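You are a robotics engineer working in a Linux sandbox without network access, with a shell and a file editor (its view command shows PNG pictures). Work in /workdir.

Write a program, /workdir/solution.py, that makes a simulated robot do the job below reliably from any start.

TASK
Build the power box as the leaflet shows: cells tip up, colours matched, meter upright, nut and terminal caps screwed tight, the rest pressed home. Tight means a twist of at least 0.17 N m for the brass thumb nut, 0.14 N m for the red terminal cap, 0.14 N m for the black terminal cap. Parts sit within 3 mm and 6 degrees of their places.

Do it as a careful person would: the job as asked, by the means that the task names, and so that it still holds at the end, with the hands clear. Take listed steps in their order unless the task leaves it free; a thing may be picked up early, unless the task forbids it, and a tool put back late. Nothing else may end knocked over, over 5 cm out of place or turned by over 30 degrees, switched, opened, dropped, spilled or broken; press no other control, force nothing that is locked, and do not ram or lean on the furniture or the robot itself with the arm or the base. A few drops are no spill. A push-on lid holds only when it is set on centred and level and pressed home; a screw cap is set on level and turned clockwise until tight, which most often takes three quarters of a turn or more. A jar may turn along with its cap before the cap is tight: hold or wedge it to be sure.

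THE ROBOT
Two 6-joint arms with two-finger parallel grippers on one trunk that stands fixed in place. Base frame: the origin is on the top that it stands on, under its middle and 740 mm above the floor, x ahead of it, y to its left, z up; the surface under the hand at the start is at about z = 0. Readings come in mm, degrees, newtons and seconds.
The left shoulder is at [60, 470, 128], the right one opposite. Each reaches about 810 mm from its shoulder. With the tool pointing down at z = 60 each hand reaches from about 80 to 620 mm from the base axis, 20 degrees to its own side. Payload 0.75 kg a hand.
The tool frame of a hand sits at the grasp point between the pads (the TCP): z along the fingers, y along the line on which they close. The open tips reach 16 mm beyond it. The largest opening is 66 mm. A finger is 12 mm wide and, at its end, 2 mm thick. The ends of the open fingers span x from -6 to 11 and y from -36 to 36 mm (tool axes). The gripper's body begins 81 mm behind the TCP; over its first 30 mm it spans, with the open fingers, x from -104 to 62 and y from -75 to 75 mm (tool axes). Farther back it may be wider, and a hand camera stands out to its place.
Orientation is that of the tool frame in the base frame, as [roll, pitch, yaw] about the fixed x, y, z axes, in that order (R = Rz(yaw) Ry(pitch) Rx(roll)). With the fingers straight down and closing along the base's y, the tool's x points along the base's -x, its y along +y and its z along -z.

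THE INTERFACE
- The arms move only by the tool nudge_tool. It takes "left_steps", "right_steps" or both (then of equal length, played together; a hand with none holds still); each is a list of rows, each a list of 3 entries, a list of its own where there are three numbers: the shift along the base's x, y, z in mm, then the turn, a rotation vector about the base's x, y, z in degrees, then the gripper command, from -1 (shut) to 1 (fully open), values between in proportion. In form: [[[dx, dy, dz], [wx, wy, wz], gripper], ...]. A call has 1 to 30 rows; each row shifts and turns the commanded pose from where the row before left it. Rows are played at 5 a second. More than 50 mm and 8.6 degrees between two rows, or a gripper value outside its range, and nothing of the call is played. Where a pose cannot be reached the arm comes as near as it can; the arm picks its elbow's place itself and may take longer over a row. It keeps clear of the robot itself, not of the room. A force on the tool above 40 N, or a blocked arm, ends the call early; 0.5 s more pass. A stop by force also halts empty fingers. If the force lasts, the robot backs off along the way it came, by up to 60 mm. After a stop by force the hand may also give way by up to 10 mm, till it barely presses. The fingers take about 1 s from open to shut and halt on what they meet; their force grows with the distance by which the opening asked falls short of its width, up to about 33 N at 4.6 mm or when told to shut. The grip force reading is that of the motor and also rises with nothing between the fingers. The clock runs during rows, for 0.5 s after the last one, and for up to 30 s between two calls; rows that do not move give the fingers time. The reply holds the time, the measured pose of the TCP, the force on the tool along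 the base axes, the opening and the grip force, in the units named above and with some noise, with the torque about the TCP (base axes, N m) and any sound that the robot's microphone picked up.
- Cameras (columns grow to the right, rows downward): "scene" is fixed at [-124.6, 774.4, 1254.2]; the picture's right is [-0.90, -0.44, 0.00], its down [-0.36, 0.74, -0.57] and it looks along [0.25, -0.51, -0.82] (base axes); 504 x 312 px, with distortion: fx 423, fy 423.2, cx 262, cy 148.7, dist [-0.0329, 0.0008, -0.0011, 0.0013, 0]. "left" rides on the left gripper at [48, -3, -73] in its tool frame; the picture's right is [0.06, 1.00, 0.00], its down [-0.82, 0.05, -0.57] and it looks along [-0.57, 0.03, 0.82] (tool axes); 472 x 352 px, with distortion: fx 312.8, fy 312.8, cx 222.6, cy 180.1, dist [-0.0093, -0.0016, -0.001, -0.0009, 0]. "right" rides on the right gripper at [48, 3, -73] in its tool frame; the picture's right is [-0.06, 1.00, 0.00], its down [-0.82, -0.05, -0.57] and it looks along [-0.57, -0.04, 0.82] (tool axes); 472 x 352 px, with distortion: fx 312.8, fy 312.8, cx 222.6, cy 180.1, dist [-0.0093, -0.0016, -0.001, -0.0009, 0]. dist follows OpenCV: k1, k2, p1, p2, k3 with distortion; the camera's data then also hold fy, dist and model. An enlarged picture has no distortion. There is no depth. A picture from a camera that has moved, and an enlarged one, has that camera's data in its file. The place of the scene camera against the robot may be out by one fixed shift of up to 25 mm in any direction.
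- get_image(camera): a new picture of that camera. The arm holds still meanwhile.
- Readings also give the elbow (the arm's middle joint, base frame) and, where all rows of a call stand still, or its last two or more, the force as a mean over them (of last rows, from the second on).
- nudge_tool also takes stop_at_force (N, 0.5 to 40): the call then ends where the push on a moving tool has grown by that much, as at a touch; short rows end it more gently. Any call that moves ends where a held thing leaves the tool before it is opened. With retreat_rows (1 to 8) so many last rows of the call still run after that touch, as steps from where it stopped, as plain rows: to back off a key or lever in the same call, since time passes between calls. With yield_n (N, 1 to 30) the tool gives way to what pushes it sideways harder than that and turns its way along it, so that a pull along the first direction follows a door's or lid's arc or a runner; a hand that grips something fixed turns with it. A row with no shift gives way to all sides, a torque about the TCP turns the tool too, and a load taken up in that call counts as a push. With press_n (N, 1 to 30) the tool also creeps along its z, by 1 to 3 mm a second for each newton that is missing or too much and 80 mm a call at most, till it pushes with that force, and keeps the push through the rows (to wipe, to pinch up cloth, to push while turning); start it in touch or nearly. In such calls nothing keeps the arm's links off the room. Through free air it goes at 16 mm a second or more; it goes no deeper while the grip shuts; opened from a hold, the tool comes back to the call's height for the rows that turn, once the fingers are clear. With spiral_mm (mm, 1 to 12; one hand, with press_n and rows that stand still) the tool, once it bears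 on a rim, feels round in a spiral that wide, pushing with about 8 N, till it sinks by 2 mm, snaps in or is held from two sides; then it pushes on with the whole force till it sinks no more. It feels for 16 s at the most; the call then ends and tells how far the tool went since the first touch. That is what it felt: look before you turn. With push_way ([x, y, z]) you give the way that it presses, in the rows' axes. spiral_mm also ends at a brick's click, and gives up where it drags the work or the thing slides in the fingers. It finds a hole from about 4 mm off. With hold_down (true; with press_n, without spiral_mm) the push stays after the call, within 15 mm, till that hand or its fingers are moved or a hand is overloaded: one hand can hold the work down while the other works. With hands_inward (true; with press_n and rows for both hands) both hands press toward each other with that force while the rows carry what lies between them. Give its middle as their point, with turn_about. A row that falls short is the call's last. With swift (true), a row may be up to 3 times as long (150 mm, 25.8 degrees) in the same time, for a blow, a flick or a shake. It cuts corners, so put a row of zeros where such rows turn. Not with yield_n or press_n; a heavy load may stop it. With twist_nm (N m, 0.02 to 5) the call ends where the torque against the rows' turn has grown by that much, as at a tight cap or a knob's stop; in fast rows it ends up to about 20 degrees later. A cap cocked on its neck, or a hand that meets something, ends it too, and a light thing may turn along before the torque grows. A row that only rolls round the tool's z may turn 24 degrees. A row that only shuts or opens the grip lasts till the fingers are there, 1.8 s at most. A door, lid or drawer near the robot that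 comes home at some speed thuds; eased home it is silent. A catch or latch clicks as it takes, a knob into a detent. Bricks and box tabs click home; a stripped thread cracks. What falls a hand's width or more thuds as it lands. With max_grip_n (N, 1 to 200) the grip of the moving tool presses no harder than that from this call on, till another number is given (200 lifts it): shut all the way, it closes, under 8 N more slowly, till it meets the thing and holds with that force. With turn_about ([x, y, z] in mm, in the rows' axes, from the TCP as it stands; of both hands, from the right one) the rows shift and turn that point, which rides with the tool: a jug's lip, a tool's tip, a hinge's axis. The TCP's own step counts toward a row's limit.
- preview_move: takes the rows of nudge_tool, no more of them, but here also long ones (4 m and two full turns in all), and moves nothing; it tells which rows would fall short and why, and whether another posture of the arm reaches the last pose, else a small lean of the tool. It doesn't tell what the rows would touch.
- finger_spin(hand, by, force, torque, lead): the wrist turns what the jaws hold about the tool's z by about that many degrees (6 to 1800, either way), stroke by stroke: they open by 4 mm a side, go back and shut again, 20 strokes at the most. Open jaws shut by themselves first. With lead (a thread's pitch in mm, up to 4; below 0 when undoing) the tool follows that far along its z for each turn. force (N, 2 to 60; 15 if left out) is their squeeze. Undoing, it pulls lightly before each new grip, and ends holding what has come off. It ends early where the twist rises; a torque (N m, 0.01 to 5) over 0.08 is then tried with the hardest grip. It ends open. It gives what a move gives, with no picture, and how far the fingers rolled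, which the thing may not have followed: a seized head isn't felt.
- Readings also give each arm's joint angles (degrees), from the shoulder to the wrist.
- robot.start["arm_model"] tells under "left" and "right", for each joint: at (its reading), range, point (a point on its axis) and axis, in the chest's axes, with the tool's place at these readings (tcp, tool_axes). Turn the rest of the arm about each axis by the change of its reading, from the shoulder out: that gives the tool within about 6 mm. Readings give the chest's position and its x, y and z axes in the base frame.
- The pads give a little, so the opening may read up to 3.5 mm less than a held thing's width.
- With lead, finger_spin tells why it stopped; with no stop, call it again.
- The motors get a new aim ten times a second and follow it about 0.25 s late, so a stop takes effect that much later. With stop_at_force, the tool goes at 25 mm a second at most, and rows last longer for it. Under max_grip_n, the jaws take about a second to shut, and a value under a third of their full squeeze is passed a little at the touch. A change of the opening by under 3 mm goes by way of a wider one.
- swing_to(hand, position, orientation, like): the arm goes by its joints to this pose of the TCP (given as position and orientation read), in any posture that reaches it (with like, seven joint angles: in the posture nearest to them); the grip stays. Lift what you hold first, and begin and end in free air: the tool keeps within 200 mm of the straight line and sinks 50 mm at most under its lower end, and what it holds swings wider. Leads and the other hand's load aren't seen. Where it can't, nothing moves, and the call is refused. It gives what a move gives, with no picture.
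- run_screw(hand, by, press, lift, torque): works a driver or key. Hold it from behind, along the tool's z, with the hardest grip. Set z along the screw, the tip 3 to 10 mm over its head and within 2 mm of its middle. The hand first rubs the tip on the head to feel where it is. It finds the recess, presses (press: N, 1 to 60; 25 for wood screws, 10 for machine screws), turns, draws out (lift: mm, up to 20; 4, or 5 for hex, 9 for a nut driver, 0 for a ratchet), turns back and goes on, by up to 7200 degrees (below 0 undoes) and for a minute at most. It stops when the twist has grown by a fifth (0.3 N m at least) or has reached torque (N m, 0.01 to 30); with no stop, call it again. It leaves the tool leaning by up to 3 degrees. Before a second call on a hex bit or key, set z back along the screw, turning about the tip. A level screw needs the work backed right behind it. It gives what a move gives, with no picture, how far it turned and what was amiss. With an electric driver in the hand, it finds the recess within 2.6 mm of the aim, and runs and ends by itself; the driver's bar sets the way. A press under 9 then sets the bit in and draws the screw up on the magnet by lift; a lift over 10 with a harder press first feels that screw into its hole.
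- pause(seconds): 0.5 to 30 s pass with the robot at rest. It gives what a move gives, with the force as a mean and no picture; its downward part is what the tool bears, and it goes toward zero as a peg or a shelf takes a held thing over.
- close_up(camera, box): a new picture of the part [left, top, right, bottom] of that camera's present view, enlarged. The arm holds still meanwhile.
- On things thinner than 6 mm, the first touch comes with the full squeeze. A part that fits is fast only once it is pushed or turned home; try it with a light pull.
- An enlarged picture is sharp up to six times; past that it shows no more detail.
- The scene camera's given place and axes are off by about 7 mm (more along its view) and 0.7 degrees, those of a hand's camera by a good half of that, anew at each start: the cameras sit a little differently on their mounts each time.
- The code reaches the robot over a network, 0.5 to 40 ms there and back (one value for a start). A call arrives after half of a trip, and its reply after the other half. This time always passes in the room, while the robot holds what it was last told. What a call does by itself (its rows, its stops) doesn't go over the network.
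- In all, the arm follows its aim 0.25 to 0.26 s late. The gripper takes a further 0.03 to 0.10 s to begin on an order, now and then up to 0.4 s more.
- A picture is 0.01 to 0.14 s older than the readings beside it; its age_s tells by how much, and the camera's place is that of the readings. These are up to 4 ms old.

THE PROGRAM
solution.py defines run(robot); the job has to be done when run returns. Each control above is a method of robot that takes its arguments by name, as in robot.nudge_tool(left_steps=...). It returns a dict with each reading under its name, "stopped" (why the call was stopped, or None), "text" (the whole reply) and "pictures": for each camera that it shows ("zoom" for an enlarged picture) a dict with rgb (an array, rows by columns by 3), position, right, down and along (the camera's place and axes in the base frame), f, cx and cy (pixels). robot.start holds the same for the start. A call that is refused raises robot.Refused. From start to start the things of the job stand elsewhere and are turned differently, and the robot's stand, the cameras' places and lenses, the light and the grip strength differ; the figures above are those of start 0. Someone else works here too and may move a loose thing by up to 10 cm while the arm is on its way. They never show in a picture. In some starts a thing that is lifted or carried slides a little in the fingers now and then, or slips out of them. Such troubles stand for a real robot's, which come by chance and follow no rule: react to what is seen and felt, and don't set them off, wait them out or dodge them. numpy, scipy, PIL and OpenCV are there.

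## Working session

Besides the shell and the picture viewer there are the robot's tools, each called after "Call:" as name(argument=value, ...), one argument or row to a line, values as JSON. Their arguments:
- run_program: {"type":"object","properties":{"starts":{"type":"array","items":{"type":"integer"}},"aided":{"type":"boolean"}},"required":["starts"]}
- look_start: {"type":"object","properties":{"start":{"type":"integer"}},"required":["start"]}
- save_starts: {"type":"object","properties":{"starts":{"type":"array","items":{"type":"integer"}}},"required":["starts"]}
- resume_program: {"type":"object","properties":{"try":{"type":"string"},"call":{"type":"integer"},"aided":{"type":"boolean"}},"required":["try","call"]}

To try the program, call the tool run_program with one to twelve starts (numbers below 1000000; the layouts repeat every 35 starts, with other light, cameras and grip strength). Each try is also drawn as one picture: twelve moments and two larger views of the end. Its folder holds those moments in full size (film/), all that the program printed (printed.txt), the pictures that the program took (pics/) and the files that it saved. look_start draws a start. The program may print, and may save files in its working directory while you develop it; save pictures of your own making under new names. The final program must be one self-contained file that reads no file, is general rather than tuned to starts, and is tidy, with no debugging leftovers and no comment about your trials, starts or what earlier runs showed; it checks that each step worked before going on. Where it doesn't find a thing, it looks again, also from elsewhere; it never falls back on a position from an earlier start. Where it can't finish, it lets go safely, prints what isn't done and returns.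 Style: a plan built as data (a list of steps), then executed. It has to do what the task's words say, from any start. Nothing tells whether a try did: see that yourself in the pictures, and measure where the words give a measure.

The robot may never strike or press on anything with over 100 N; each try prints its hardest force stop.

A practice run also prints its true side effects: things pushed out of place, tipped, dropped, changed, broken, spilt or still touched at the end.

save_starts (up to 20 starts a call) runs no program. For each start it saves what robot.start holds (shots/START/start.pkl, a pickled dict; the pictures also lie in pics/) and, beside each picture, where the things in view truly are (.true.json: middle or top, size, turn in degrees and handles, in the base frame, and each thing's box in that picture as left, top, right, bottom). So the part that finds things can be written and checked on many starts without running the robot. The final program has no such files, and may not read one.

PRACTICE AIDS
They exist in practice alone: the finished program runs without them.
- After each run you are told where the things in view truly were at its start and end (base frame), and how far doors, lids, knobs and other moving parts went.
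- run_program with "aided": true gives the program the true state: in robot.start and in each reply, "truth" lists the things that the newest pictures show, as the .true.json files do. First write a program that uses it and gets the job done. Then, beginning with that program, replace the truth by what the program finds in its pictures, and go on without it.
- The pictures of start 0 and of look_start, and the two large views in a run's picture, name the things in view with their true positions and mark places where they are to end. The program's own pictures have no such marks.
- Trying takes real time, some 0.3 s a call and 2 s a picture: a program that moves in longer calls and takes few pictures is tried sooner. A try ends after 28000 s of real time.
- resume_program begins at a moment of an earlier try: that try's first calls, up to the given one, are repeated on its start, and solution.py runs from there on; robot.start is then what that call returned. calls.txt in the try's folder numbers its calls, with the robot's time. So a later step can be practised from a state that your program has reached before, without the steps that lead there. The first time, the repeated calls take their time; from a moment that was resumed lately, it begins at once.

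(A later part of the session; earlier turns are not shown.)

```bash
cd /workdir && cat src/a_geom.py src/b_shape.py src/c_parts.py
```

```text
# ---------------------------------------------------------------- geometry (mm, degrees)

EX, EY, EZ = np.eye(3)


def rx(a):
    c, s = math.cos(math.radians(a)), math.sin(math.radians(a))
    return np.array([[1, 0, 0], [0, c, -s], [0, s, c]])


def ry(a):
    c, s = math.cos(math.radians(a)), math.sin(math.radians(a))
    return np.array([[c, 0, s], [0, 1, 0], [-s, 0, c]])


def rz(a):
    c, s = math.cos(math.radians(a)), math.sin(math.radians(a))
    return np.array([[c, -s, 0], [s, c, 0], [0, 0, 1]])


def rot(vector):
    return cv2.Rodrigues(np.radians(np.asarray(vector, float)))[0]


def rotvec(R):
    return Rotation.from_matrix(R[:3, :3]).as_rotvec(degrees=True)


def pose(R=None, p=(0, 0, 0)):
    T = np.eye(4)
    if R is not None:
        T[:3, :3] = R
    T[:3, 3] = p
    return T


def nudge(change):
    """The pose given by a shift and a rotation vector."""
    return pose(rot(change[3:]), change[:3])


def shift(x=0.0, y=0.0, z=0.0):
    return pose(p=(x, y, z))


def inv(T):
    return pose(T[:3, :3].T, -T[:3, :3].T @ T[:3, 3])


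def apply(T, points):
    return np.asarray(points, float) @ T[:3, :3].T + T[:3, 3]


def norm(v):
    return np.sqrt(np.sum(np.square(v), axis=-1))


def unit(v):
    v = np.asarray(v, float)
    return v / (norm(v)[..., None] + 1e-12)


def wrap(a, period=360.0):
    return (a + period / 2) % period - period / 2


def heading(v):
    return math.degrees(math.atan2(v[1], v[0]))


def angle(a, b):
    return math.degrees(math.acos(np.clip(unit(a) @ unit(b), -1, 1)))


def swing(a, b):
    """The smallest rotation that takes direction a to direction b."""
    return rot(unit(np.cross(a, b)) * angle(a, b))


def about(R, point):
    """The motion that turns everything by R about a point."""
    return pose(R, point - R @ point)


def blend(A, B, t):
    return pose(rot(t * rotvec(B[:3, :3] @ A[:3, :3].T)) @ A[:3, :3], (1 - t) * A[:3, 3] + t * B[:3, 3])


def gap(A, B):
    """Shift and turn that lead from pose A to pose B."""
    return B[:3, 3] - A[:3, 3], rotvec(B[:3, :3] @ A[:3, :3].T)


# ---------------------------------------------------------------- arm kinematics

HANDS = ("left", "right")
SENSE = {"left": np.array([-1, 1, 1, -1, 1, -1]), "right": np.ones(6)}
SHOULDER = {"left": np.array([60.0, 470.0, 127.8]), "right": np.array([60.0, -470.0, 127.8])}
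UPPER_ARM, ELBOW_BEND, FOREARM, HAND_LENGTH = 305.7, 11.27, 300.0, 199.4
JOINT_LOW = np.array([-135, -45, 32, -150, 14, -168.0])
JOINT_HIGH = np.array([135, 64, 166, 150, 121, 168.0])
DOWN = ry(180)


def links(hand, q):
    """Elbow, wrist and tool pose at the given joint angles."""
    R = rz(q[0])
    elbow = SHOULDER[hand] + R @ ry(q[1] + ELBOW_BEND)[:, 2] * UPPER_ARM
    R = R @ ry(q[1] + q[2])
    wrist = elbow + R[:, 2] * FOREARM
    R = R @ rz(q[3]) @ ry(q[4]) @ rz(q[5])
    return elbow, wrist, pose(R, wrist + R[:, 2] * HAND_LENGTH)


def fk(hand, q):
    return links(hand, q)[2]


def ik(hand, T):
    """Joint angles for one tool pose or an array of them; out of reach, the elbow comes out straight."""
    w = T[..., :3, 3] - HAND_LENGTH * T[..., :3, 2] - SHOULDER[hand]
    reach = norm(w)
    inner = np.arccos(np.clip((UPPER_ARM ** 2 + reach ** 2 - FOREARM ** 2) / (2 * UPPER_ARM * reach), -1, 1))
    bend = np.arccos(np.clip((reach ** 2 - UPPER_ARM ** 2 - FOREARM ** 2) / (2 * UPPER_ARM * FOREARM), -1, 1))
    waist, upper = np.arctan2(w[..., 1], w[..., 0]), np.arccos(w[..., 2] / reach) - inner
    c, s, cf, sf = (f(a)[..., None] for a in (waist, upper + bend) for f in (np.cos, np.sin))
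    out, y = c * T[..., 0, :3] + s * T[..., 1, :3], c * T[..., 1, :3] - s * T[..., 0, :3]
    x, z = cf * out - sf * T[..., 2, :3], sf * out + cf * T[..., 2, :3]
    wrist = np.arctan2(y[..., 2], x[..., 2]), np.arccos(np.clip(z[..., 2], -1, 1)), np.arctan2(z[..., 1], -z[..., 0])
    return np.degrees(np.stack([waist, upper, bend, *wrist], -1)) + [0, -ELBOW_BEND, ELBOW_BEND, 0, 0, 0]


def leeway(q):
    """Degrees that are left to the nearest end of a joint's working range."""
    return np.minimum(q - JOINT_LOW, JOINT_HIGH - q).min(-1)


# ---------------------------------------------------------------- shapes made of upright prisms

Prism = namedtuple("Prism", "round x y a b z0 z1 colour bevel holes")


def box(x, y, length, width, z0=0, z1=0, colour=None, bevel=0.0, holes=()):
    return Prism(False, x, y, length / 2, width / 2, z0, z1, colour, bevel, holes)


def disc(x, y, diameter, z0=0, z1=0, colour=None, bevel=0.0, holes=()):
    return Prism(True, x, y, diameter / 2, diameter / 2, z0, z1, colour, bevel, holes)


class Shape:
    """A solid that can be hit by rays, measured against points and asked for its edges."""

    def __init__(self, *prisms):
        self.prisms = prisms
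        self.owners = [i for i, p in enumerate(prisms) for _ in p.holes]
        outlines = list(prisms) + [h for p in prisms for h in p.holes]
        self.round = np.array([p.round for p in outlines])
        self.plan = np.array([(p.x, p.y, p.a, p.b) for p in outlines], float)
        self.heights = np.array([(p.z0, p.z1) for p in prisms], float)
        self.colours = np.array([p.colour or (np.nan,) * 3 for p in prisms], float)
        self.low = np.min([(p.x - p.a, p.y - p.b, p.z0) for p in prisms], axis=0)
        self.high = np.max([(p.x + p.a, p.y + p.b, p.z1) for p in prisms], axis=0)
        self.middle, self.radius = (self.low + self.high) / 2, norm(self.high - self.low) / 2
        self.corners = np.array(list(itertools.product(*zip(self.low, self.high))))
        self.samples = {}

    def cast(self, eye, rays):
        """For each ray the depth of its first hit, the prism hit, and whether on a flat end."""
        rays = np.where(np.abs(rays) < 1e-9, 1e-9, rays).T
        enter = np.empty((len(self.plan), rays.shape[1]))
        leave = np.empty_like(enter)
        x, y, a, b = (self.plan[~self.round] - [eye[0], eye[1], 0, 0]).T[:, :, None]
        tx, ty, wx, wy = x / rays[0], y / rays[1], a / np.abs(rays[0]), b / np.abs(rays[1])
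        enter[~self.round], leave[~self.round] = np.maximum(tx - wx, ty - wy), np.minimum(tx + wx, ty + wy)
        x, y, a, b = (self.plan[self.round] - [eye[0], eye[1], 0, 0]).T[:, :, None]
        flat = rays[0] ** 2 + rays[1] ** 2
        t = (x * rays[0] + y * rays[1]) / flat
        w = t * t - (x * x + y * y - a * a) / flat
        w = np.where(w > 0, np.sqrt(np.abs(w)), -1.0)
        enter[self.round], leave[self.round] = t - w, t + w
        n = len(self.prisms)
        tz = (self.heights.mean(1) - eye[2])[:, None] / rays[2]
        wz = np.diff(self.heights) / 2 / np.abs(rays[2])
        near, far = np.maximum(enter[:n], tz - wz), np.minimum(leave[:n], tz + wz)
        for hole, i in enumerate(self.owners, n):
            near[i] = np.where((enter[hole] <= near[i]) & (near[i] < leave[hole]), leave[hole], near[i])
        near[(near > far) | (near < 0)] = np.inf
        hit, each = near.argmin(0), np.arange(rays.shape[1])
        return near[hit, each], hit, near[hit, each] == (tz - wz)[hit, each]

    def distance(self, points):
        """Distance of each point from the solid, holes ignored; below 0 inside."""
        n = len(self.prisms)
        x, y, a, b = self.plan[:n].T[:, :, None]
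        dx, dy = np.abs(points[:, 0] - x), np.abs(points[:, 1] - y)
        square = np.hypot(np.maximum(dx - a, 0), np.maximum(dy - b, 0)) + np.minimum(np.maximum(dx - a, dy - b), 0)
        side = np.where(self.round[:n, None], np.hypot(dx, dy) - a, square)
        up = np.abs(points[:, 2] - self.heights.mean(1)[:, None]) - np.diff(self.heights) / 2
        return (np.hypot(np.maximum(side, 0), np.maximum(up, 0)) + np.minimum(np.maximum(side, up), 0)).min(0)

    def cloud(self):
        """Points on the tops and walls, close enough together to keep a finger out."""
        points = []
        for p in (p for p in self.prisms if p.z1 - p.z0 > 0.5):
            step = 5.0 if max(p.a, p.b) < 45 else 9.0
            xs, ys = (np.linspace(-half, half, int(2 * half / step) + 2) for half in (p.a, p.b))
            top = np.array(list(itertools.product(xs, ys)))
            rim = top[(np.abs(top) > [p.a - 0.01, p.b - 0.01]).any(1)]
            if p.round:
                rim = np.array([rz(a)[:2, 0] for a in np.linspace(0, 360, int(p.a) + 5, endpoint=False)]) * p.a
                top = np.vstack([rim, top[norm(top) < p.a - 2]])
            layers = [(top, p.z1)] + [(rim, z) for z in np.arange(p.z1 - 2 * step, p.z0 - 0.1, -2 * step)]
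            points += [np.column_stack([flat + [p.x, p.y], np.full(len(flat), z)]) for flat, z in layers]
        return np.concatenate(points)

    def creases(self, spacing):
        """Points on all rims and corners: place, direction, the two face normals and the bevel."""
        if spacing not in self.samples:
            rows = []

            def line(start, way, length, n1, n2, bevel):
                count = max(2, int(length / spacing + 0.37))
                rows.extend([*(start + way * length * (i + 1) / (count + 1)), *way, *n1, *n2, bevel]
                            for i in range(count))

            for p in self.prisms:
                ends = [(p.z1, EZ)] + ([(p.z0, -EZ)] if p.z1 - p.z0 > 1.5 else [])
                for o, out in [(p, 1)] + [(h, -1) for h in p.holes]:
                    c = np.array([o.x, o.y, 0.0])
                    if o.round:
                        count = max(10, int(2 * math.pi * o.a / spacing + 0.37))
                        for (z, up), i in itertools.product(ends, range(count)):
                            n, t, _ = rz(360 * i / count).T
                            rows.append([*(c + n * o.a + EZ * z), *t, *(n * out), *up, o.bevel])
                        continue
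                    for n, t, a, b in ((EX, EY, o.a, o.b), (EY, -EX, o.b, o.a), (-EX, -EY, o.a, o.b), (-EY, EX, o.b, o.a)):
                        for z, up in ends:
                            line(c + n * a - t * b + EZ * z, t, 2 * b, n * out, up, o.bevel)
                        if p.z1 - p.z0 > 4:
                            line(c + n * a + t * b + EZ * p.z0, EZ, p.z1 - p.z0, n * out, t * out, o.bevel)
            self.samples[spacing] = np.array(rows)
        return self.samples[spacing]

    def edges(self, eye, spacing):
        """Edge points as seen from the eye: place just outside, place on the bevel, direction."""
        rows = self.creases(spacing)
        sharp, way, n1, n2, bevel = rows[:, :3], rows[:, 3:6], rows[:, 6:9], rows[:, 9:12], rows[:, 12:]
        front1, front2 = np.sum((eye - sharp) * n1, 1) > 0, np.sum((eye - sharp) * n2, 1) > 0
        out = unit(np.cross(way, eye - sharp))
        out *= np.sign(np.sum(out * (n1 + n2), 1))[:, None]
        out = np.where((front1 & front2)[:, None], unit(n1 + n2), out)
        seen = front1 | front2
        found = [((sharp + 0.02 * (n1 + n2))[seen], (sharp + bevel * (out - n1 - n2))[seen], way[seen])]
        for p in self.prisms:
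            away = math.hypot(eye[0] - p.x, eye[1] - p.y)
            if p.round and p.z1 - p.z0 > 3 and away > p.a * 1.05:
                count = max(2, int((p.z1 - p.z0) / spacing + 0.37))
                axis = np.array([p.x, p.y, 0]) + np.linspace(p.z0, p.z1, count + 2)[1:-1, None] * EZ
                for side in (1, -1):
                    turn = heading(eye - axis[0]) + side * math.degrees(math.acos(p.a / away))
                    out = rz(turn)[:, 0]
                    found.append((axis + out * (p.a + 0.02), axis + out * p.a, np.tile(EZ, (count, 1))))
        return [np.concatenate(column) for column in zip(*found)]


# ---------------------------------------------------------------- the kit (origin of each part: middle of its underside)

WOOD, CARD, WHITE, GREY, BLACK = (165, 122, 75), (175, 165, 125), (215, 208, 190), (140, 138, 130), (35, 35, 35)
RED, BLUE, YELLOW, GREEN = (175, 35, 28), (35, 85, 165), (200, 160, 25), (35, 130, 70)
ORANGE, BROWN, BRASS, OLIVE, SMOKE = (210, 100, 30), (120, 60, 25), (130, 95, 15), (68, 80, 40), (105, 95, 70)

CELL_PLACES = [(x, y) for x in (-51, -77, -25) for y in (27, -27)]
FUSE_PLACES = {"red": (6, RED), "blue": (27, BLUE), "yellow": (48, YELLOW)}

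BASE = Shape(
    box(0, 0, 210, 122, 0, 12, BLACK, 1.5), box(0, 0, 192, 102, 12, 20, GREY, 1.5),
    *[disc(x, y, 25.3, 20, 37.5, BLACK, 0, [disc(x, y, 19.2)]) for x, y in CELL_PLACES],
    *[disc(x, 0, 6, 20, top, None, 1) for x, top in ((-81, 97), (-51, 106), (-21, 97))],
    *[box(x, -27, 12, 33, 20, 32, colour, 0, [box(x, -27, 4, 25)]) for x, colour in FUSE_PLACES.values()],
    *[box(x, 26, 25, 25, 20, 32, BLACK, 0, [box(x, 26, 17, 17)]) for x in (11, 44)],
    box(80, 0, 13, 59, 20, 32, BLACK, 0, [box(80, 0, 5, 51)]))
HOOD = Shape(
    box(0, 0, 200, 110, 0, 100, SMOKE, 0, [box(0, 0, 194, 104)]),
    box(0, 0, 200, 110, 100, 104, OLIVE, 0, [disc(74, y, 29.3) for y in (-28, 28)]),
    disc(36, 0, 6, 104, 116, None, 0.8), disc(-70, -30, 22, 104, 107, RED, 0.3), disc(-70, 30, 22, 104, 107, BLACK, 0.3),
    *[disc(-70, y, 6, 107, 119, BRASS, 1) for y in (-30, 30)],
    box(0, 0, 12, 80, 123, 136, BLACK, 2), *[box(0, y, 10, 10, 104, 123, BLACK, 1) for y in (-35, 35)])
CELL = Shape(disc(0, 0, 18, 0, 54, GREEN), disc(0, 0, 18, 54, 63, WHITE), disc(0, 0, 18, 63, 64, GREEN, 0.8),
             disc(0, 0, 8.6, 64, 65, None))
PLATE = Shape(box(0, 0, 80, 60, 0, 8, ORANGE, 0.3, [disc(x, 0, 7.4) for x in (-30, 0, 30)]),
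              *[box(0, y, 68.5, 8.2, 8, 8.1, BROWN) for y in (-22, 22)])
NUT = Shape(disc(0, 0, 25, 5, 15, BRASS, 0, [disc(0, 0, 7.2)]), disc(0, 0, 14, 0, 5, BRASS, 0, [disc(0, 0, 7.2)]))
RELAY = Shape(box(0, 0, 25, 25, 11, 36, BLACK, 2), box(0, 0, 16, 16, 0, 11, BLACK, 0.5),
              box(0, 0, 16.8, 16.8, 36, 36.1, WHITE, 0, [box(0, 0, 14.2, 14.2)]))
CHARGER = Shape(box(0, 0, 16, 66, 12, 55, GREY, 1), box(0, 0, 4, 50, 0, 12, (25, 75, 35), 0.3))
KNOB = Shape(disc(0, 0, 22, 0, 18, ORANGE, 1.5))


def fuse_shape(colour):
    return Shape(box(0, 0, 9, 29, 12, 33, colour, 1), box(0, 0, 3, 24, 0, 12, None))


def gauge_shape(colour):
    return Shape(disc(0, 0, 36, 15, 26, colour, 1), disc(0, 0, 28, 0, 15, BLACK, 0.5))


def cap_shape(colour):
    return Shape(disc(0, 0, 24.5, 0, 17, colour, 1.5))
```

```bash
cd /workdir && cat src/head.py src/c_jaws.py src/d_vision.py src/e_arm.py
```

```text
import copy
import functools
import itertools
import math
from collections import namedtuple

import cv2
import numpy as np
from scipy.optimize import least_squares
from scipy.spatial import cKDTree
from scipy.spatial.transform import Rotation

# ---------------------------------------------------------------- the gripper, in its tool frame

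WIDEST, TIP = 66.0, 16.0


class Jaws:
    """The two fingers at some opening, as their own camera sees them."""

    middle, radius = np.zeros(3), 50.0

    def __init__(self, opening):
        pad = opening / 2 - 0.1
        self.front, self.back, self.outer = np.array([[8.5, pad, TIP], [-1.5, pad, TIP], [8.5, pad + 1.6, TIP]])
        self.outer_way, self.back_way = np.array([0.189, 0.472, -1]), np.array([-0.363, 0.101, -1])

    def rims(self):
        """Points on the fingers' outline, its direction there and the step of tone across it."""
        points, ways = [], []
        for a, b, count in ((self.outer + 30 * self.outer_way, self.outer, 30), (self.outer, self.front, 2),
                            (self.front, self.back, 14), (self.back, self.back + 45 * self.back_way, 30)):
            line, way = np.linspace(a, b, count + 2)[1:-1], np.tile(unit(b - a), (count, 1))
            points += [line, line * [1, -1, 1]]
            ways += [way, way * [-1, 1, -1]]
        points = np.concatenate(points)
        return points, np.concatenate(ways), np.tile([1.0, 0.2, 0.3], (len(points), 1))

    def hulls(self):
        """The corners of each finger."""
        corners = np.array([(x, y, TIP - depth) for depth in (0, 62)
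                            for x, y in itertools.product(*zip((self.outer + depth * self.outer_way)[:2],
                                                               (self.back + depth * self.back_way)[:2]))])
        return corners, corners * [1, -1, 1]


def gripper_distance(points, opening):
    """Roughly how far points of the tool frame are from the gripper; below 0 inside."""
    def most(*values):
        return functools.reduce(np.maximum, values)

    x, y, back = points[..., 0], np.abs(points[..., 1]), TIP - points[..., 2]
    out = y - opening / 2
    finger = most(-back, back - 90, x - 9 - 0.19 * back, np.minimum(-6 - x, -2 - 0.37 * back - x) * 0.95,
                  np.abs(x) - 25, -out, (out - 2.2 - 0.48 * back) * 0.9, out - 29)
    rail = most(84 - back, back - 130, np.abs(x) - 22, y - 78)
    bracket = most(95 - back, back - 165, -106 - x, x, y - 30)
    camera = most(86 - back, back - 125, -x, x - 64, y - 25)
    wrist = most(97 - back, back - 255, np.abs(x) - 42, y - 48)
    return -most(-finger, -rail, -bracket, -camera, -wrist)


BODY_CORNERS = np.array([(x, y * side, z) for side in (-1, 1) for x, y, z in (
    (-106, 30, -79), (-106, 30, -149), (64, 25, -70), (64, 25, -109), (22, 78, -68), (-22, 78, -68),
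    (42, 48, -239), (-42, 48, -239))], float)
TIP_CORNERS = np.array([(-6, 0, TIP), (8.5, 0, TIP)])


# ---------------------------------------------------------------- pictures and model fitting

PIXEL_ORIGIN = 0.5
TONE_AXES = np.array([[1 / 3, 1 / 3, 1 / 3], [1.0, -1.0, 0.0], [0.45, 0.45, -0.9]], np.float32)


def tone(rgb):
    """Log brightness and two colour differences, the latter nearly free of shadows."""
    return np.log(np.asarray(rgb, np.float32) + 12) @ TONE_AXES.T


class View:
    """One picture without distortion, its camera's pose, and a mask of what the fingers hide."""

    def __init__(self, picture, camera=None):
        self.rgb, self.f = np.ascontiguousarray(picture["rgb"]), picture["f"]
        self.centre = np.array([picture["cx"], picture["cy"]]) - PIXEL_ORIGIN
        self.size = np.array(self.rgb.shape[1::-1])
        u, _, v = np.linalg.svd(np.column_stack([picture[k] for k in ("right", "down", "along")]))
        self.read = pose(u @ v, picture["position"])
        self.camera = self.read if camera is None else camera
        self.hidden = np.zeros(self.rgb.shape[:2], np.uint8)
        self.smooth = cv2.GaussianBlur(self.rgb.astype(np.float32), (0, 0), 0.8)
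        self.tones = {}

    def tone(self, blur):
        if blur not in self.tones:
            self.tones[blur] = tone(cv2.GaussianBlur(self.rgb.astype(np.float32), (0, 0), blur))
        return self.tones[blur]

    def placed(self, camera, masked=True):
        """The same picture with its camera's pose given in another frame."""
        other = copy.copy(self)
        other.camera, other.hidden = camera, self.hidden * masked
        return other

    def project(self, points):
        local = apply(inv(self.camera), points)
        return local[..., :2] / np.maximum(local[..., 2:], 1.0) * self.f + self.centre

    def rays(self, pixels):
        flat = (np.asarray(pixels, float) - self.centre) / self.f
        return np.concatenate([flat, np.ones_like(flat[..., :1])], -1) @ self.camera[:3, :3].T

    def on_level(self, pixels, z):
        """Where the pixels' rays meet the level plane at height z."""
        rays, eye = self.rays(pixels), self.camera[:3, 3]
        return eye + rays * ((z - eye[2]) / np.minimum(rays[..., 2:], -1e-3))

    def shows(self, pixels, border=3):
        u, v = np.clip(np.round(pixels), 0, self.size - 1).astype(int).T
        return np.all((pixels > border) & (pixels < self.size - 1 - border), axis=-1) & (self.hidden[v, u] == 0)

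    def scale(self, point):
        """Pixels for each mm at a point."""
        return self.f / max(apply(inv(self.camera), point)[2], 20.0)


def sample(image, pixels):
    return cv2.remap(image, pixels.astype(np.float32), None, cv2.INTER_LINEAR, borderMode=cv2.BORDER_REPLICATE)


def render(bodies, eye, rays):
    """Depth, shaded colour and body number along each ray; bodies are (shape, pose) pairs."""
    depth, colour, owner = np.full(len(rays), np.inf), np.full((len(rays), 3), np.nan), np.full(len(rays), -1)
    ways = unit(rays)
    for number, (shape, T) in enumerate(bodies):
        middle = apply(T, shape.middle) - eye
        some = np.flatnonzero(middle @ middle - (ways @ middle) ** 2 < shape.radius ** 2)
        if len(some):
            t, prism, flat = shape.cast(apply(inv(T), eye), rays[some] @ T[:3, :3])
            first = t < depth[some]
            light = np.where(flat[first], 0.65 + 0.35 * abs(T[2, 2]), 0.9 - 0.25 * abs(T[2, 2]))
            some = some[first]
            depth[some], colour[some], owner[some] = t[first], shape.colours[prism[first]] * light[:, None], number
    return depth, colour, owner


def outline_of(view, shape, T, others=(), ground=WOOD, pitch=7.0):
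    """The edges of a body that the view should show, about pitch pixels apart."""
    if shape is Jaws:
        return Outline(view, *Jaws(view.opening).rims(), T)
    eye, bodies = view.camera[:3, 3], [(shape, T), *others]
    spacing = 1.5 ** round(math.log(max(pitch / view.scale(apply(T, shape.middle)), 0.7), 1.5))
    outside, points, ways = shape.edges(apply(inv(T), eye), spacing)
    rays = apply(T, outside) - eye
    across = np.cross(unit(rays), ways @ T[:3, :3].T)
    keep = view.shows(view.project(rays + eye)) & (norm(across) > 0.2)
    keep[keep] = (1 - render(bodies, eye, rays[keep])[0]) * norm(rays[keep]) < 0.3
    points, ways, rays, across = points[keep], ways[keep], rays[keep], unit(across[keep])
    far = norm(rays)
    aside = across * np.maximum(0.1, 0.6 * far / view.f)[:, None]
    depth, colour, _ = render(bodies, eye, np.concatenate([rays - aside, rays + aside]))
    if ground is not None:
        colour[np.isinf(depth)] = ground
    step = np.diff(tone(colour).reshape(2, len(rays), 3), axis=0)[0]
    keep = ~((norm(step) < 0.05) & ((depth.reshape(2, len(rays)).max(0) - 1) * far < 1 + 6 * norm(aside)))
    return Outline(view, points[keep], ways[keep], step[keep], T)


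class Outline:
    """Edge points of one body in one view, with the change of tone that is expected across each."""

    def __init__(self, view, points, ways, step, T):
        keep = view.shows(view.project(apply(T, points)))
        self.view, self.points, self.ways, step = view, points[keep], ways[keep], step[keep]
        self.signed, coloured = norm(step) > 0.2, norm(step[:, 1:]) > 0.35
        self.stress = np.where(coloured[:, None], [0.5, 1, 1], 1).astype(np.float32)[:, None]
        self.step = np.where(self.signed[:, None], unit(step * self.stress[:, 0]), 0.0).astype(np.float32)
        self.weight = np.where(self.signed, np.where(coloured, 1.5, 1.0), np.where(np.isnan(step[:, 0]), 1.0, 0.3))

    def pixels(self, T):
        """Pixel and unit normal of each point."""
        at = self.view.project(apply(T, self.points))
        along = unit(self.view.project(apply(T, self.points + 0.1 * self.ways)) - at)
        return at, np.column_stack([-along[:, 1], along[:, 0]])

    def strength(self, slope, blur):
        """How well slopes of tone (points by places by 3) look like these edges, as a step of tone."""
        slope = slope * self.stress
        size = norm(slope) + 1e-6
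        along = np.maximum(np.sum(slope * self.step[:, None], -1), 0)
        return np.where(self.signed[:, None], along * np.minimum(1.5 * along / size, 1), size) * 2.5 * math.hypot(blur, 1.2)

    def seek(self, T, reach):
        """Up to three edges near each point: their offsets along its normal and their worth from 0 to 1."""
        at, normal = self.pixels(T)
        offsets = np.arange(-reach - 2, reach + 3.0)
        grid = at[:, None] + normal[:, None] * offsets[:, None]
        side = normal[:, None, ::-1] * [1.6, -1.6]
        smooth = self.view.smooth
        rgb = (sample(smooth, grid) + sample(smooth, grid + side) + sample(smooth, grid - side)) / 3
        level = cv2.blur(rgb, (9, 1), borderType=cv2.BORDER_REPLICATE) + 12
        change = (rgb[:, 2:] - rgb[:, :-2]) / 2
        strength = self.strength(change / level[:, 1:-1] @ TONE_AXES.T, 0.8)
        steep = norm(change @ TONE_AXES.T)
        left, mid, right = steep[:, :-2], steep[:, 1:-1], steep[:, 2:]
        worth = np.where((mid >= left) & (mid > right), strength[:, 1:-1] ** 2, 0)
        worth = worth / (worth + 0.22 ** 2)
        place = offsets[2:-2] + 0.5 * (right - left) / np.maximum(2 * mid - left - right, 1e-6)
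        best = np.argsort(-worth, axis=1)[:, :3]
        return at, normal, np.take_along_axis(place, best, 1), np.take_along_axis(worth, best, 1)

    def slide(self, T, reach):
        """The shift in the picture, up to reach pixels, under which the edges fit best, and how well."""
        at, normal = self.pixels(T)
        stride = max(1.5, reach / 14)
        blur = 1.2 if stride < 2.5 else 2.5
        steps = np.arange(-reach, reach + 0.1, stride)
        shifts = np.stack(np.meshgrid(steps, steps), -1).reshape(-1, 2)
        grid, image = at[:, None] + shifts, self.view.tone(blur)
        slope = (sample(image, grid + normal[:, None]) - sample(image, grid - normal[:, None])) / 2
        worth = self.strength(slope, blur) ** 2
        score = self.weight @ (worth / (worth + 0.4 ** 2)) / self.weight.sum()
        best = np.argmax(score * (1 - 0.1 * (norm(shifts) / reach) ** 2))
        return shifts[best], score[best]


Fit = namedtuple("Fit", "T score count information")


def spread(shifts, turns, axes=np.eye(3)):
    """Information on a pose whose shifts and turns along the given axes are known that well."""
    frame = np.kron(np.eye(2), axes[:3, :3])
    return frame @ np.diag(np.concatenate([np.ones(3) * shifts, np.ones(3) * turns]) ** -2.0) @ frame.T


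def moved(T, pivot, change):
    """The pose after a shift and a turn (six numbers) about a point of its body."""
    return shift(*change[:3]) @ about(rot(change[3:]), apply(T, pivot)) @ T


def change_between(A, B, pivot):
    return np.concatenate([apply(B, pivot) - apply(A, pivot), gap(A, B)[1]])


def edge_slopes(view, points, normals, pivot):
    """Pixels that each edge point moves along its normal for each mm and degree that its body moves."""
    R = view.camera[:3, :3]
    local = (points - view.camera[:3, 3]) @ R
    depth = local[:, 2:]
    push = np.column_stack([normals, -np.sum(normals * local[:, :2], 1) / depth[:, 0]]) * (view.f / depth) @ R.T
    return np.column_stack([push, np.radians(np.cross(points - pivot, push))])


def fit(views, shape, guess, prior, others=(), reaches=(10, 5, 3), ground=WOOD, start=None, pitch=7.0):
    """The pose near a guess at which the shape's edges lie on edges of the pictures."""
    T, score, count, seen = (guess if start is None else start), 0.0, 0, np.zeros((6, 6))
    for reach in reaches:
        outlines = [o for o in (outline_of(v, shape, T, others, ground, pitch) for v in views) if len(o.points) > 5]
        if not outlines:
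            return Fit(T, 0.0, 0, np.zeros((6, 6)))
        sought = [o.seek(T, reach) for o in outlines]
        weights = np.concatenate([o.weight for o in outlines])
        worth = np.concatenate([s[3] for s in sought])
        count = len(weights)
        for width in np.maximum(reach * np.array([0.6, 0.45, 0.3, 0.2]), 0.8):
            misses = np.concatenate([place - np.sum((o.view.project(apply(T, o.points)) - at) * normal, 1)[:, None]
                                     for o, (at, normal, place, _) in zip(outlines, sought)])
            J = np.concatenate([edge_slopes(o.view, apply(T, o.points), s[1], apply(T, shape.middle))
                                for o, s in zip(outlines, sought)])
            share = worth * np.exp(-0.5 * np.minimum((misses / width) ** 2, 60))
            share *= (weights / (share.sum(1) + 0.25))[:, None] / (width ** 2 * max(1.0, count / 150))
            seen = J.T @ (J * share.sum(1)[:, None])
            pull = J.T @ np.sum(share * misses, 1) + prior @ change_between(T, guess, shape.middle)
            T = moved(T, shape.middle, np.linalg.solve(seen + prior, pull))
        score = weights @ np.max(worth * np.exp(-0.5 * np.minimum((misses / 1.3) ** 2, 60)), 1) / weights.sum()
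    return Fit(T, score, count, seen)


def slid(view, shape, T, reach, others=(), ground=WOOD):
    """The pose moved across the view, by up to reach mm, to where its edges fit best, and how well."""
    middle = apply(T, shape.middle)
    scale = view.scale(middle)
    outline = outline_of(view, shape, T, others, ground, max(8.0, shape.radius * scale / 10))
    if len(outline.points) < 8:
        return T, 0.0
    pixels, score = outline.slide(T, max(3.0, reach * scale))
    return shift(*(view.camera[:3, :2] @ pixels / scale)) @ T, score


# ---------------------------------------------------------------- one arm with its gripper and camera

ROW_SHIFT, ROW_TURN = 46.0, 8.2
LAG = np.array([0.1, 0.58, 0.28, 0.18, 0.22, 0.15])      # a moving joint stops this short of its aim
STICK = np.array([0.3, 0.72, 0.52, 0.4, 0.5, 0.43])      # a joint at rest needs its aim this far away
SCATTER = np.array([0.1, 0.12, 0.14, 0.12, 0.15, 0.17])  # and lands this far from where it should


class Failed(Exception):
    """A step did not work this time."""


class Arm:
    """Poses are true ones: errors holds what corrects the joint readings, the tool and the camera's mount."""

    def __init__(self, robot, hand):
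        self.robot, self.hand, self.side = robot, hand, 1 if hand == "left" else -1
        self.errors, self.grip = np.zeros(18), WIDEST
        self.held, self.hold, self.parked = None, None, False
        self.note(robot.start)
        self.aim = self.q.copy()
        self.lens = View(robot.start["pictures"][hand])
        self.given_mount = inv(fk(hand, self.q)) @ self.lens.read

    def note(self, reply):
        reading = {key[len(self.hand) + 1:]: value for key, value in reply.items() if key.startswith(self.hand + "_")}
        self.reply, self.opening, self.force = reply, reading["opening"], np.array(reading["force"])
        self.q = np.delete(reading["joint angles"], 2) * SENSE[self.hand]
        self.refine(pose(Rotation.from_euler("xyz", reading["orientation"], degrees=True).as_matrix(), reading["position"]))

    def refine(self, read_tool):
        q = ik(self.hand, read_tool)
        if np.abs(q - self.q).max() < 6:
            self.q = q

    def tool_at(self, q, errors=None):
        errors = self.errors if errors is None else errors
        return fk(self.hand, q + errors[:6]) @ nudge(errors[6:12])

    def mount(self, errors=None):
        return nudge((self.errors if errors is None else errors)[12:]) @ self.given_mount

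    def joints_for(self, T):
        return ik(self.hand, T @ inv(nudge(self.errors[6:12]))) - self.errors[:6]

    @property
    def tool(self):
        return self.tool_at(self.q)

    @property
    def load(self):
        """Shape and pose in the tool frame of what the hand holds."""
        return self.held and (self.held.shape, self.hold)

    def call(self, control, **arguments):
        self.note(getattr(self.robot, control)(**arguments))
        if self.reply["stopped"]:
            self.aim = self.q.copy()
        TRACE(self, control, arguments)  #DBG

    def send(self, aims=(), rest=0, **limits):
        """Plays joint aims as rows and tells whether they all ran."""
        rows, command = [], float(np.clip(self.grip / WIDEST * 2 - 1, -1, 1))
        for aim in aims:
            step, turn = gap(fk(self.hand, self.aim), fk(self.hand, aim))
            count = int(max(norm(step) / 49.5, norm(turn) / 8.5)) + 1
            rows += [[(step / count).tolist(), (turn / count).tolist(), command]] * count
            self.aim = np.array(aim)
        rows += [[[0, 0, 0], [0, 0, 0], command]] * rest
        for first in range(0, len(rows), 30):
            self.call("nudge_tool", **{self.hand + "_steps": rows[first:first + 30]}, **limits)
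            if self.reply["stopped"]:
                return False
        return True

    def anchor(self, before):
        """After a move in free air, the joints' friction tells where their aims must lie."""
        went = self.q - before
        self.aim = np.where(np.abs(went) > 0.2, self.q + LAG * np.sign(went), np.clip(self.aim, self.q - STICK, self.q + STICK))

    def timetable(self, stations, pace=1.0):
        """One joint aim for each row on the way through the stations, easing off and in."""
        dense = np.vstack([self.q] + [np.linspace(a, b, int(np.abs(b - a).max() / 3) + 2)[1:]
                                      for a, b in zip([self.q, *stations], stations)])
        tools = [fk(self.hand, q) for q in dense]
        rows = np.cumsum([0] + [max(norm(step) / ROW_SHIFT, norm(turn) / ROW_TURN, 1e-6) / pace
                                for step, turn in map(gap, tools, tools[1:])])
        count = int(rows[-1] + 2.05) if rows[-1] > 0.4 else 1
        speeds = np.minimum.reduce([np.ones(count), 0.6 + np.arange(count), 0.35 + 0.65 * np.arange(count)[::-1]])
        marks = np.cumsum(speeds) / speeds.sum() * rows[-1]
        return np.column_stack([np.interp(marks, rows, column) for column in dense.T])

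    def follow(self, stations, pace=1.0, rest=0):
        """Goes through joint positions in free air."""
        aims = self.timetable(stations, pace)
        before = aims[-3].copy() if len(aims) > 2 else self.q
        aims += LAG * np.clip(np.diff(aims, axis=0, prepend=[self.q]) / 0.15, -1, 1)
        if not self.send(aims, rest):
            raise Failed(f"the {self.hand} arm was stopped: {self.reply['stopped']}")
        self.anchor(before)

    def line(self, T, start=None):
        """Joint positions along the straight way to a tool pose."""
        start = self.tool if start is None else start
        count = int(norm(T[:3, 3] - start[:3, 3]) / 15) + 1
        return [self.joints_for(blend(start, T, (i + 1) / count)) for i in range(count)]

    def miss(self, q, T, point):
        """Shift and turn from the tool at q to the pose T, for a point of the tool; and their slopes by joint."""
        here = self.tool_at(q)
        slopes = [change_between(here, self.tool_at(q + 0.01 * way), point) * 100 for way in np.eye(6)]
        return change_between(here, T, point), np.column_stack(slopes)

    def settle(self, T, across=0.8, up=1.5, turn=1.2, point=(0, 0, 0), sinking=False, tries=6):
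        """Servos onto a pose, each time with the joints that promise most. Sinking leaves height to the shoulder."""
        allowed = np.array([across, across, up, turn, turn, turn])
        joints = (0, 2, 3, 4, 5) if sinking else range(6)
        for _ in range(tries):
            miss, slopes = self.miss(self.q, T, point)
            if sinking:
                along = slopes[:, 1] / slopes[2, 1]
                miss, slopes = miss - along * miss[2], slopes - np.outer(along * [1, 1, 0, 1, 1, 1], slopes[2])
            LOG("   settle", miss)  #DBG
            miss, slopes = miss / allowed, slopes / allowed[:, None]
            if norm(miss[:2]) < 1 and np.abs(miss).max() < 1:
                return True
            choices = []
            for some in (list(c) for count in range(1, 7) for c in itertools.combinations(joints, count)):
                step = np.zeros(6)
                step[some] = np.linalg.lstsq(slopes[:, some], miss, rcond=None)[0]
                step = np.sign(step) * np.clip(np.abs(step), STICK - LAG, 6)
                choices.append((norm(miss - slopes @ step) ** 2 + np.sum((slopes * SCATTER)[:, some] ** 2), step))
            step, before = min(choices, key=lambda choice: choice[0])[1], self.q
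            ahead = np.maximum(np.abs(step) + LAG, (self.aim - before) * np.sign(step) + 0.1)
            if not self.send([before + np.sign(step) * ahead]):
                return False
            self.anchor(before)
        return False

    def open(self, width):
        self.grip = width
        self.send(rest=1)

    def look(self, point=None, span=None):
        """A picture of the whole view, or of span mm around a point."""
        size = self.lens.size
        half, centre = size / 2, size / 2
        if point is not None:
            self.lens.camera = self.tool @ self.mount()
            half = half * np.clip(span * self.lens.scale(point) / size[1], 1 / 6, 1)
            centre = np.clip(self.lens.project(point), half, size - half)
        frame = np.round(np.concatenate([centre - half, centre + half])).astype(int).tolist()
        view = View(self.robot.close_up(camera=self.hand, box=frame)["pictures"]["zoom"])
        self.refine(view.read @ inv(self.given_mount))
        view.q, view.opening = self.q, self.opening
        KEEP(self, view)  #DBG
        return self.adopt(view)

    def adopt(self, view):
        """Gives one of this arm's pictures its true camera pose and its finger mask."""
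        view.camera, view.hidden = self.mount(), np.zeros_like(view.hidden)
        for hull in Jaws(view.opening).hulls():
            outline = cv2.convexHull(np.round(view.project(hull)).astype(np.int32))
            cv2.fillConvexPoly(view.hidden, outline, 1)
            cv2.polylines(view.hidden, [outline], True, 1, int(5 + view.f / 150))
        view.camera = self.tool_at(view.q) @ self.mount()
        return view

    def gaze(self, point, distance, azimuth, slant, roll=0.0):
        """Joint angles at which the camera looks at a point, slant degrees from straight down."""
        R = rz(azimuth) @ ry(35 - slant) @ DOWN
        way = R @ self.given_mount[:3, 2]
        R = rot(way * roll) @ R
        return self.joints_for(pose(R, point - way * distance - R @ self.given_mount[:3, 3]))
```

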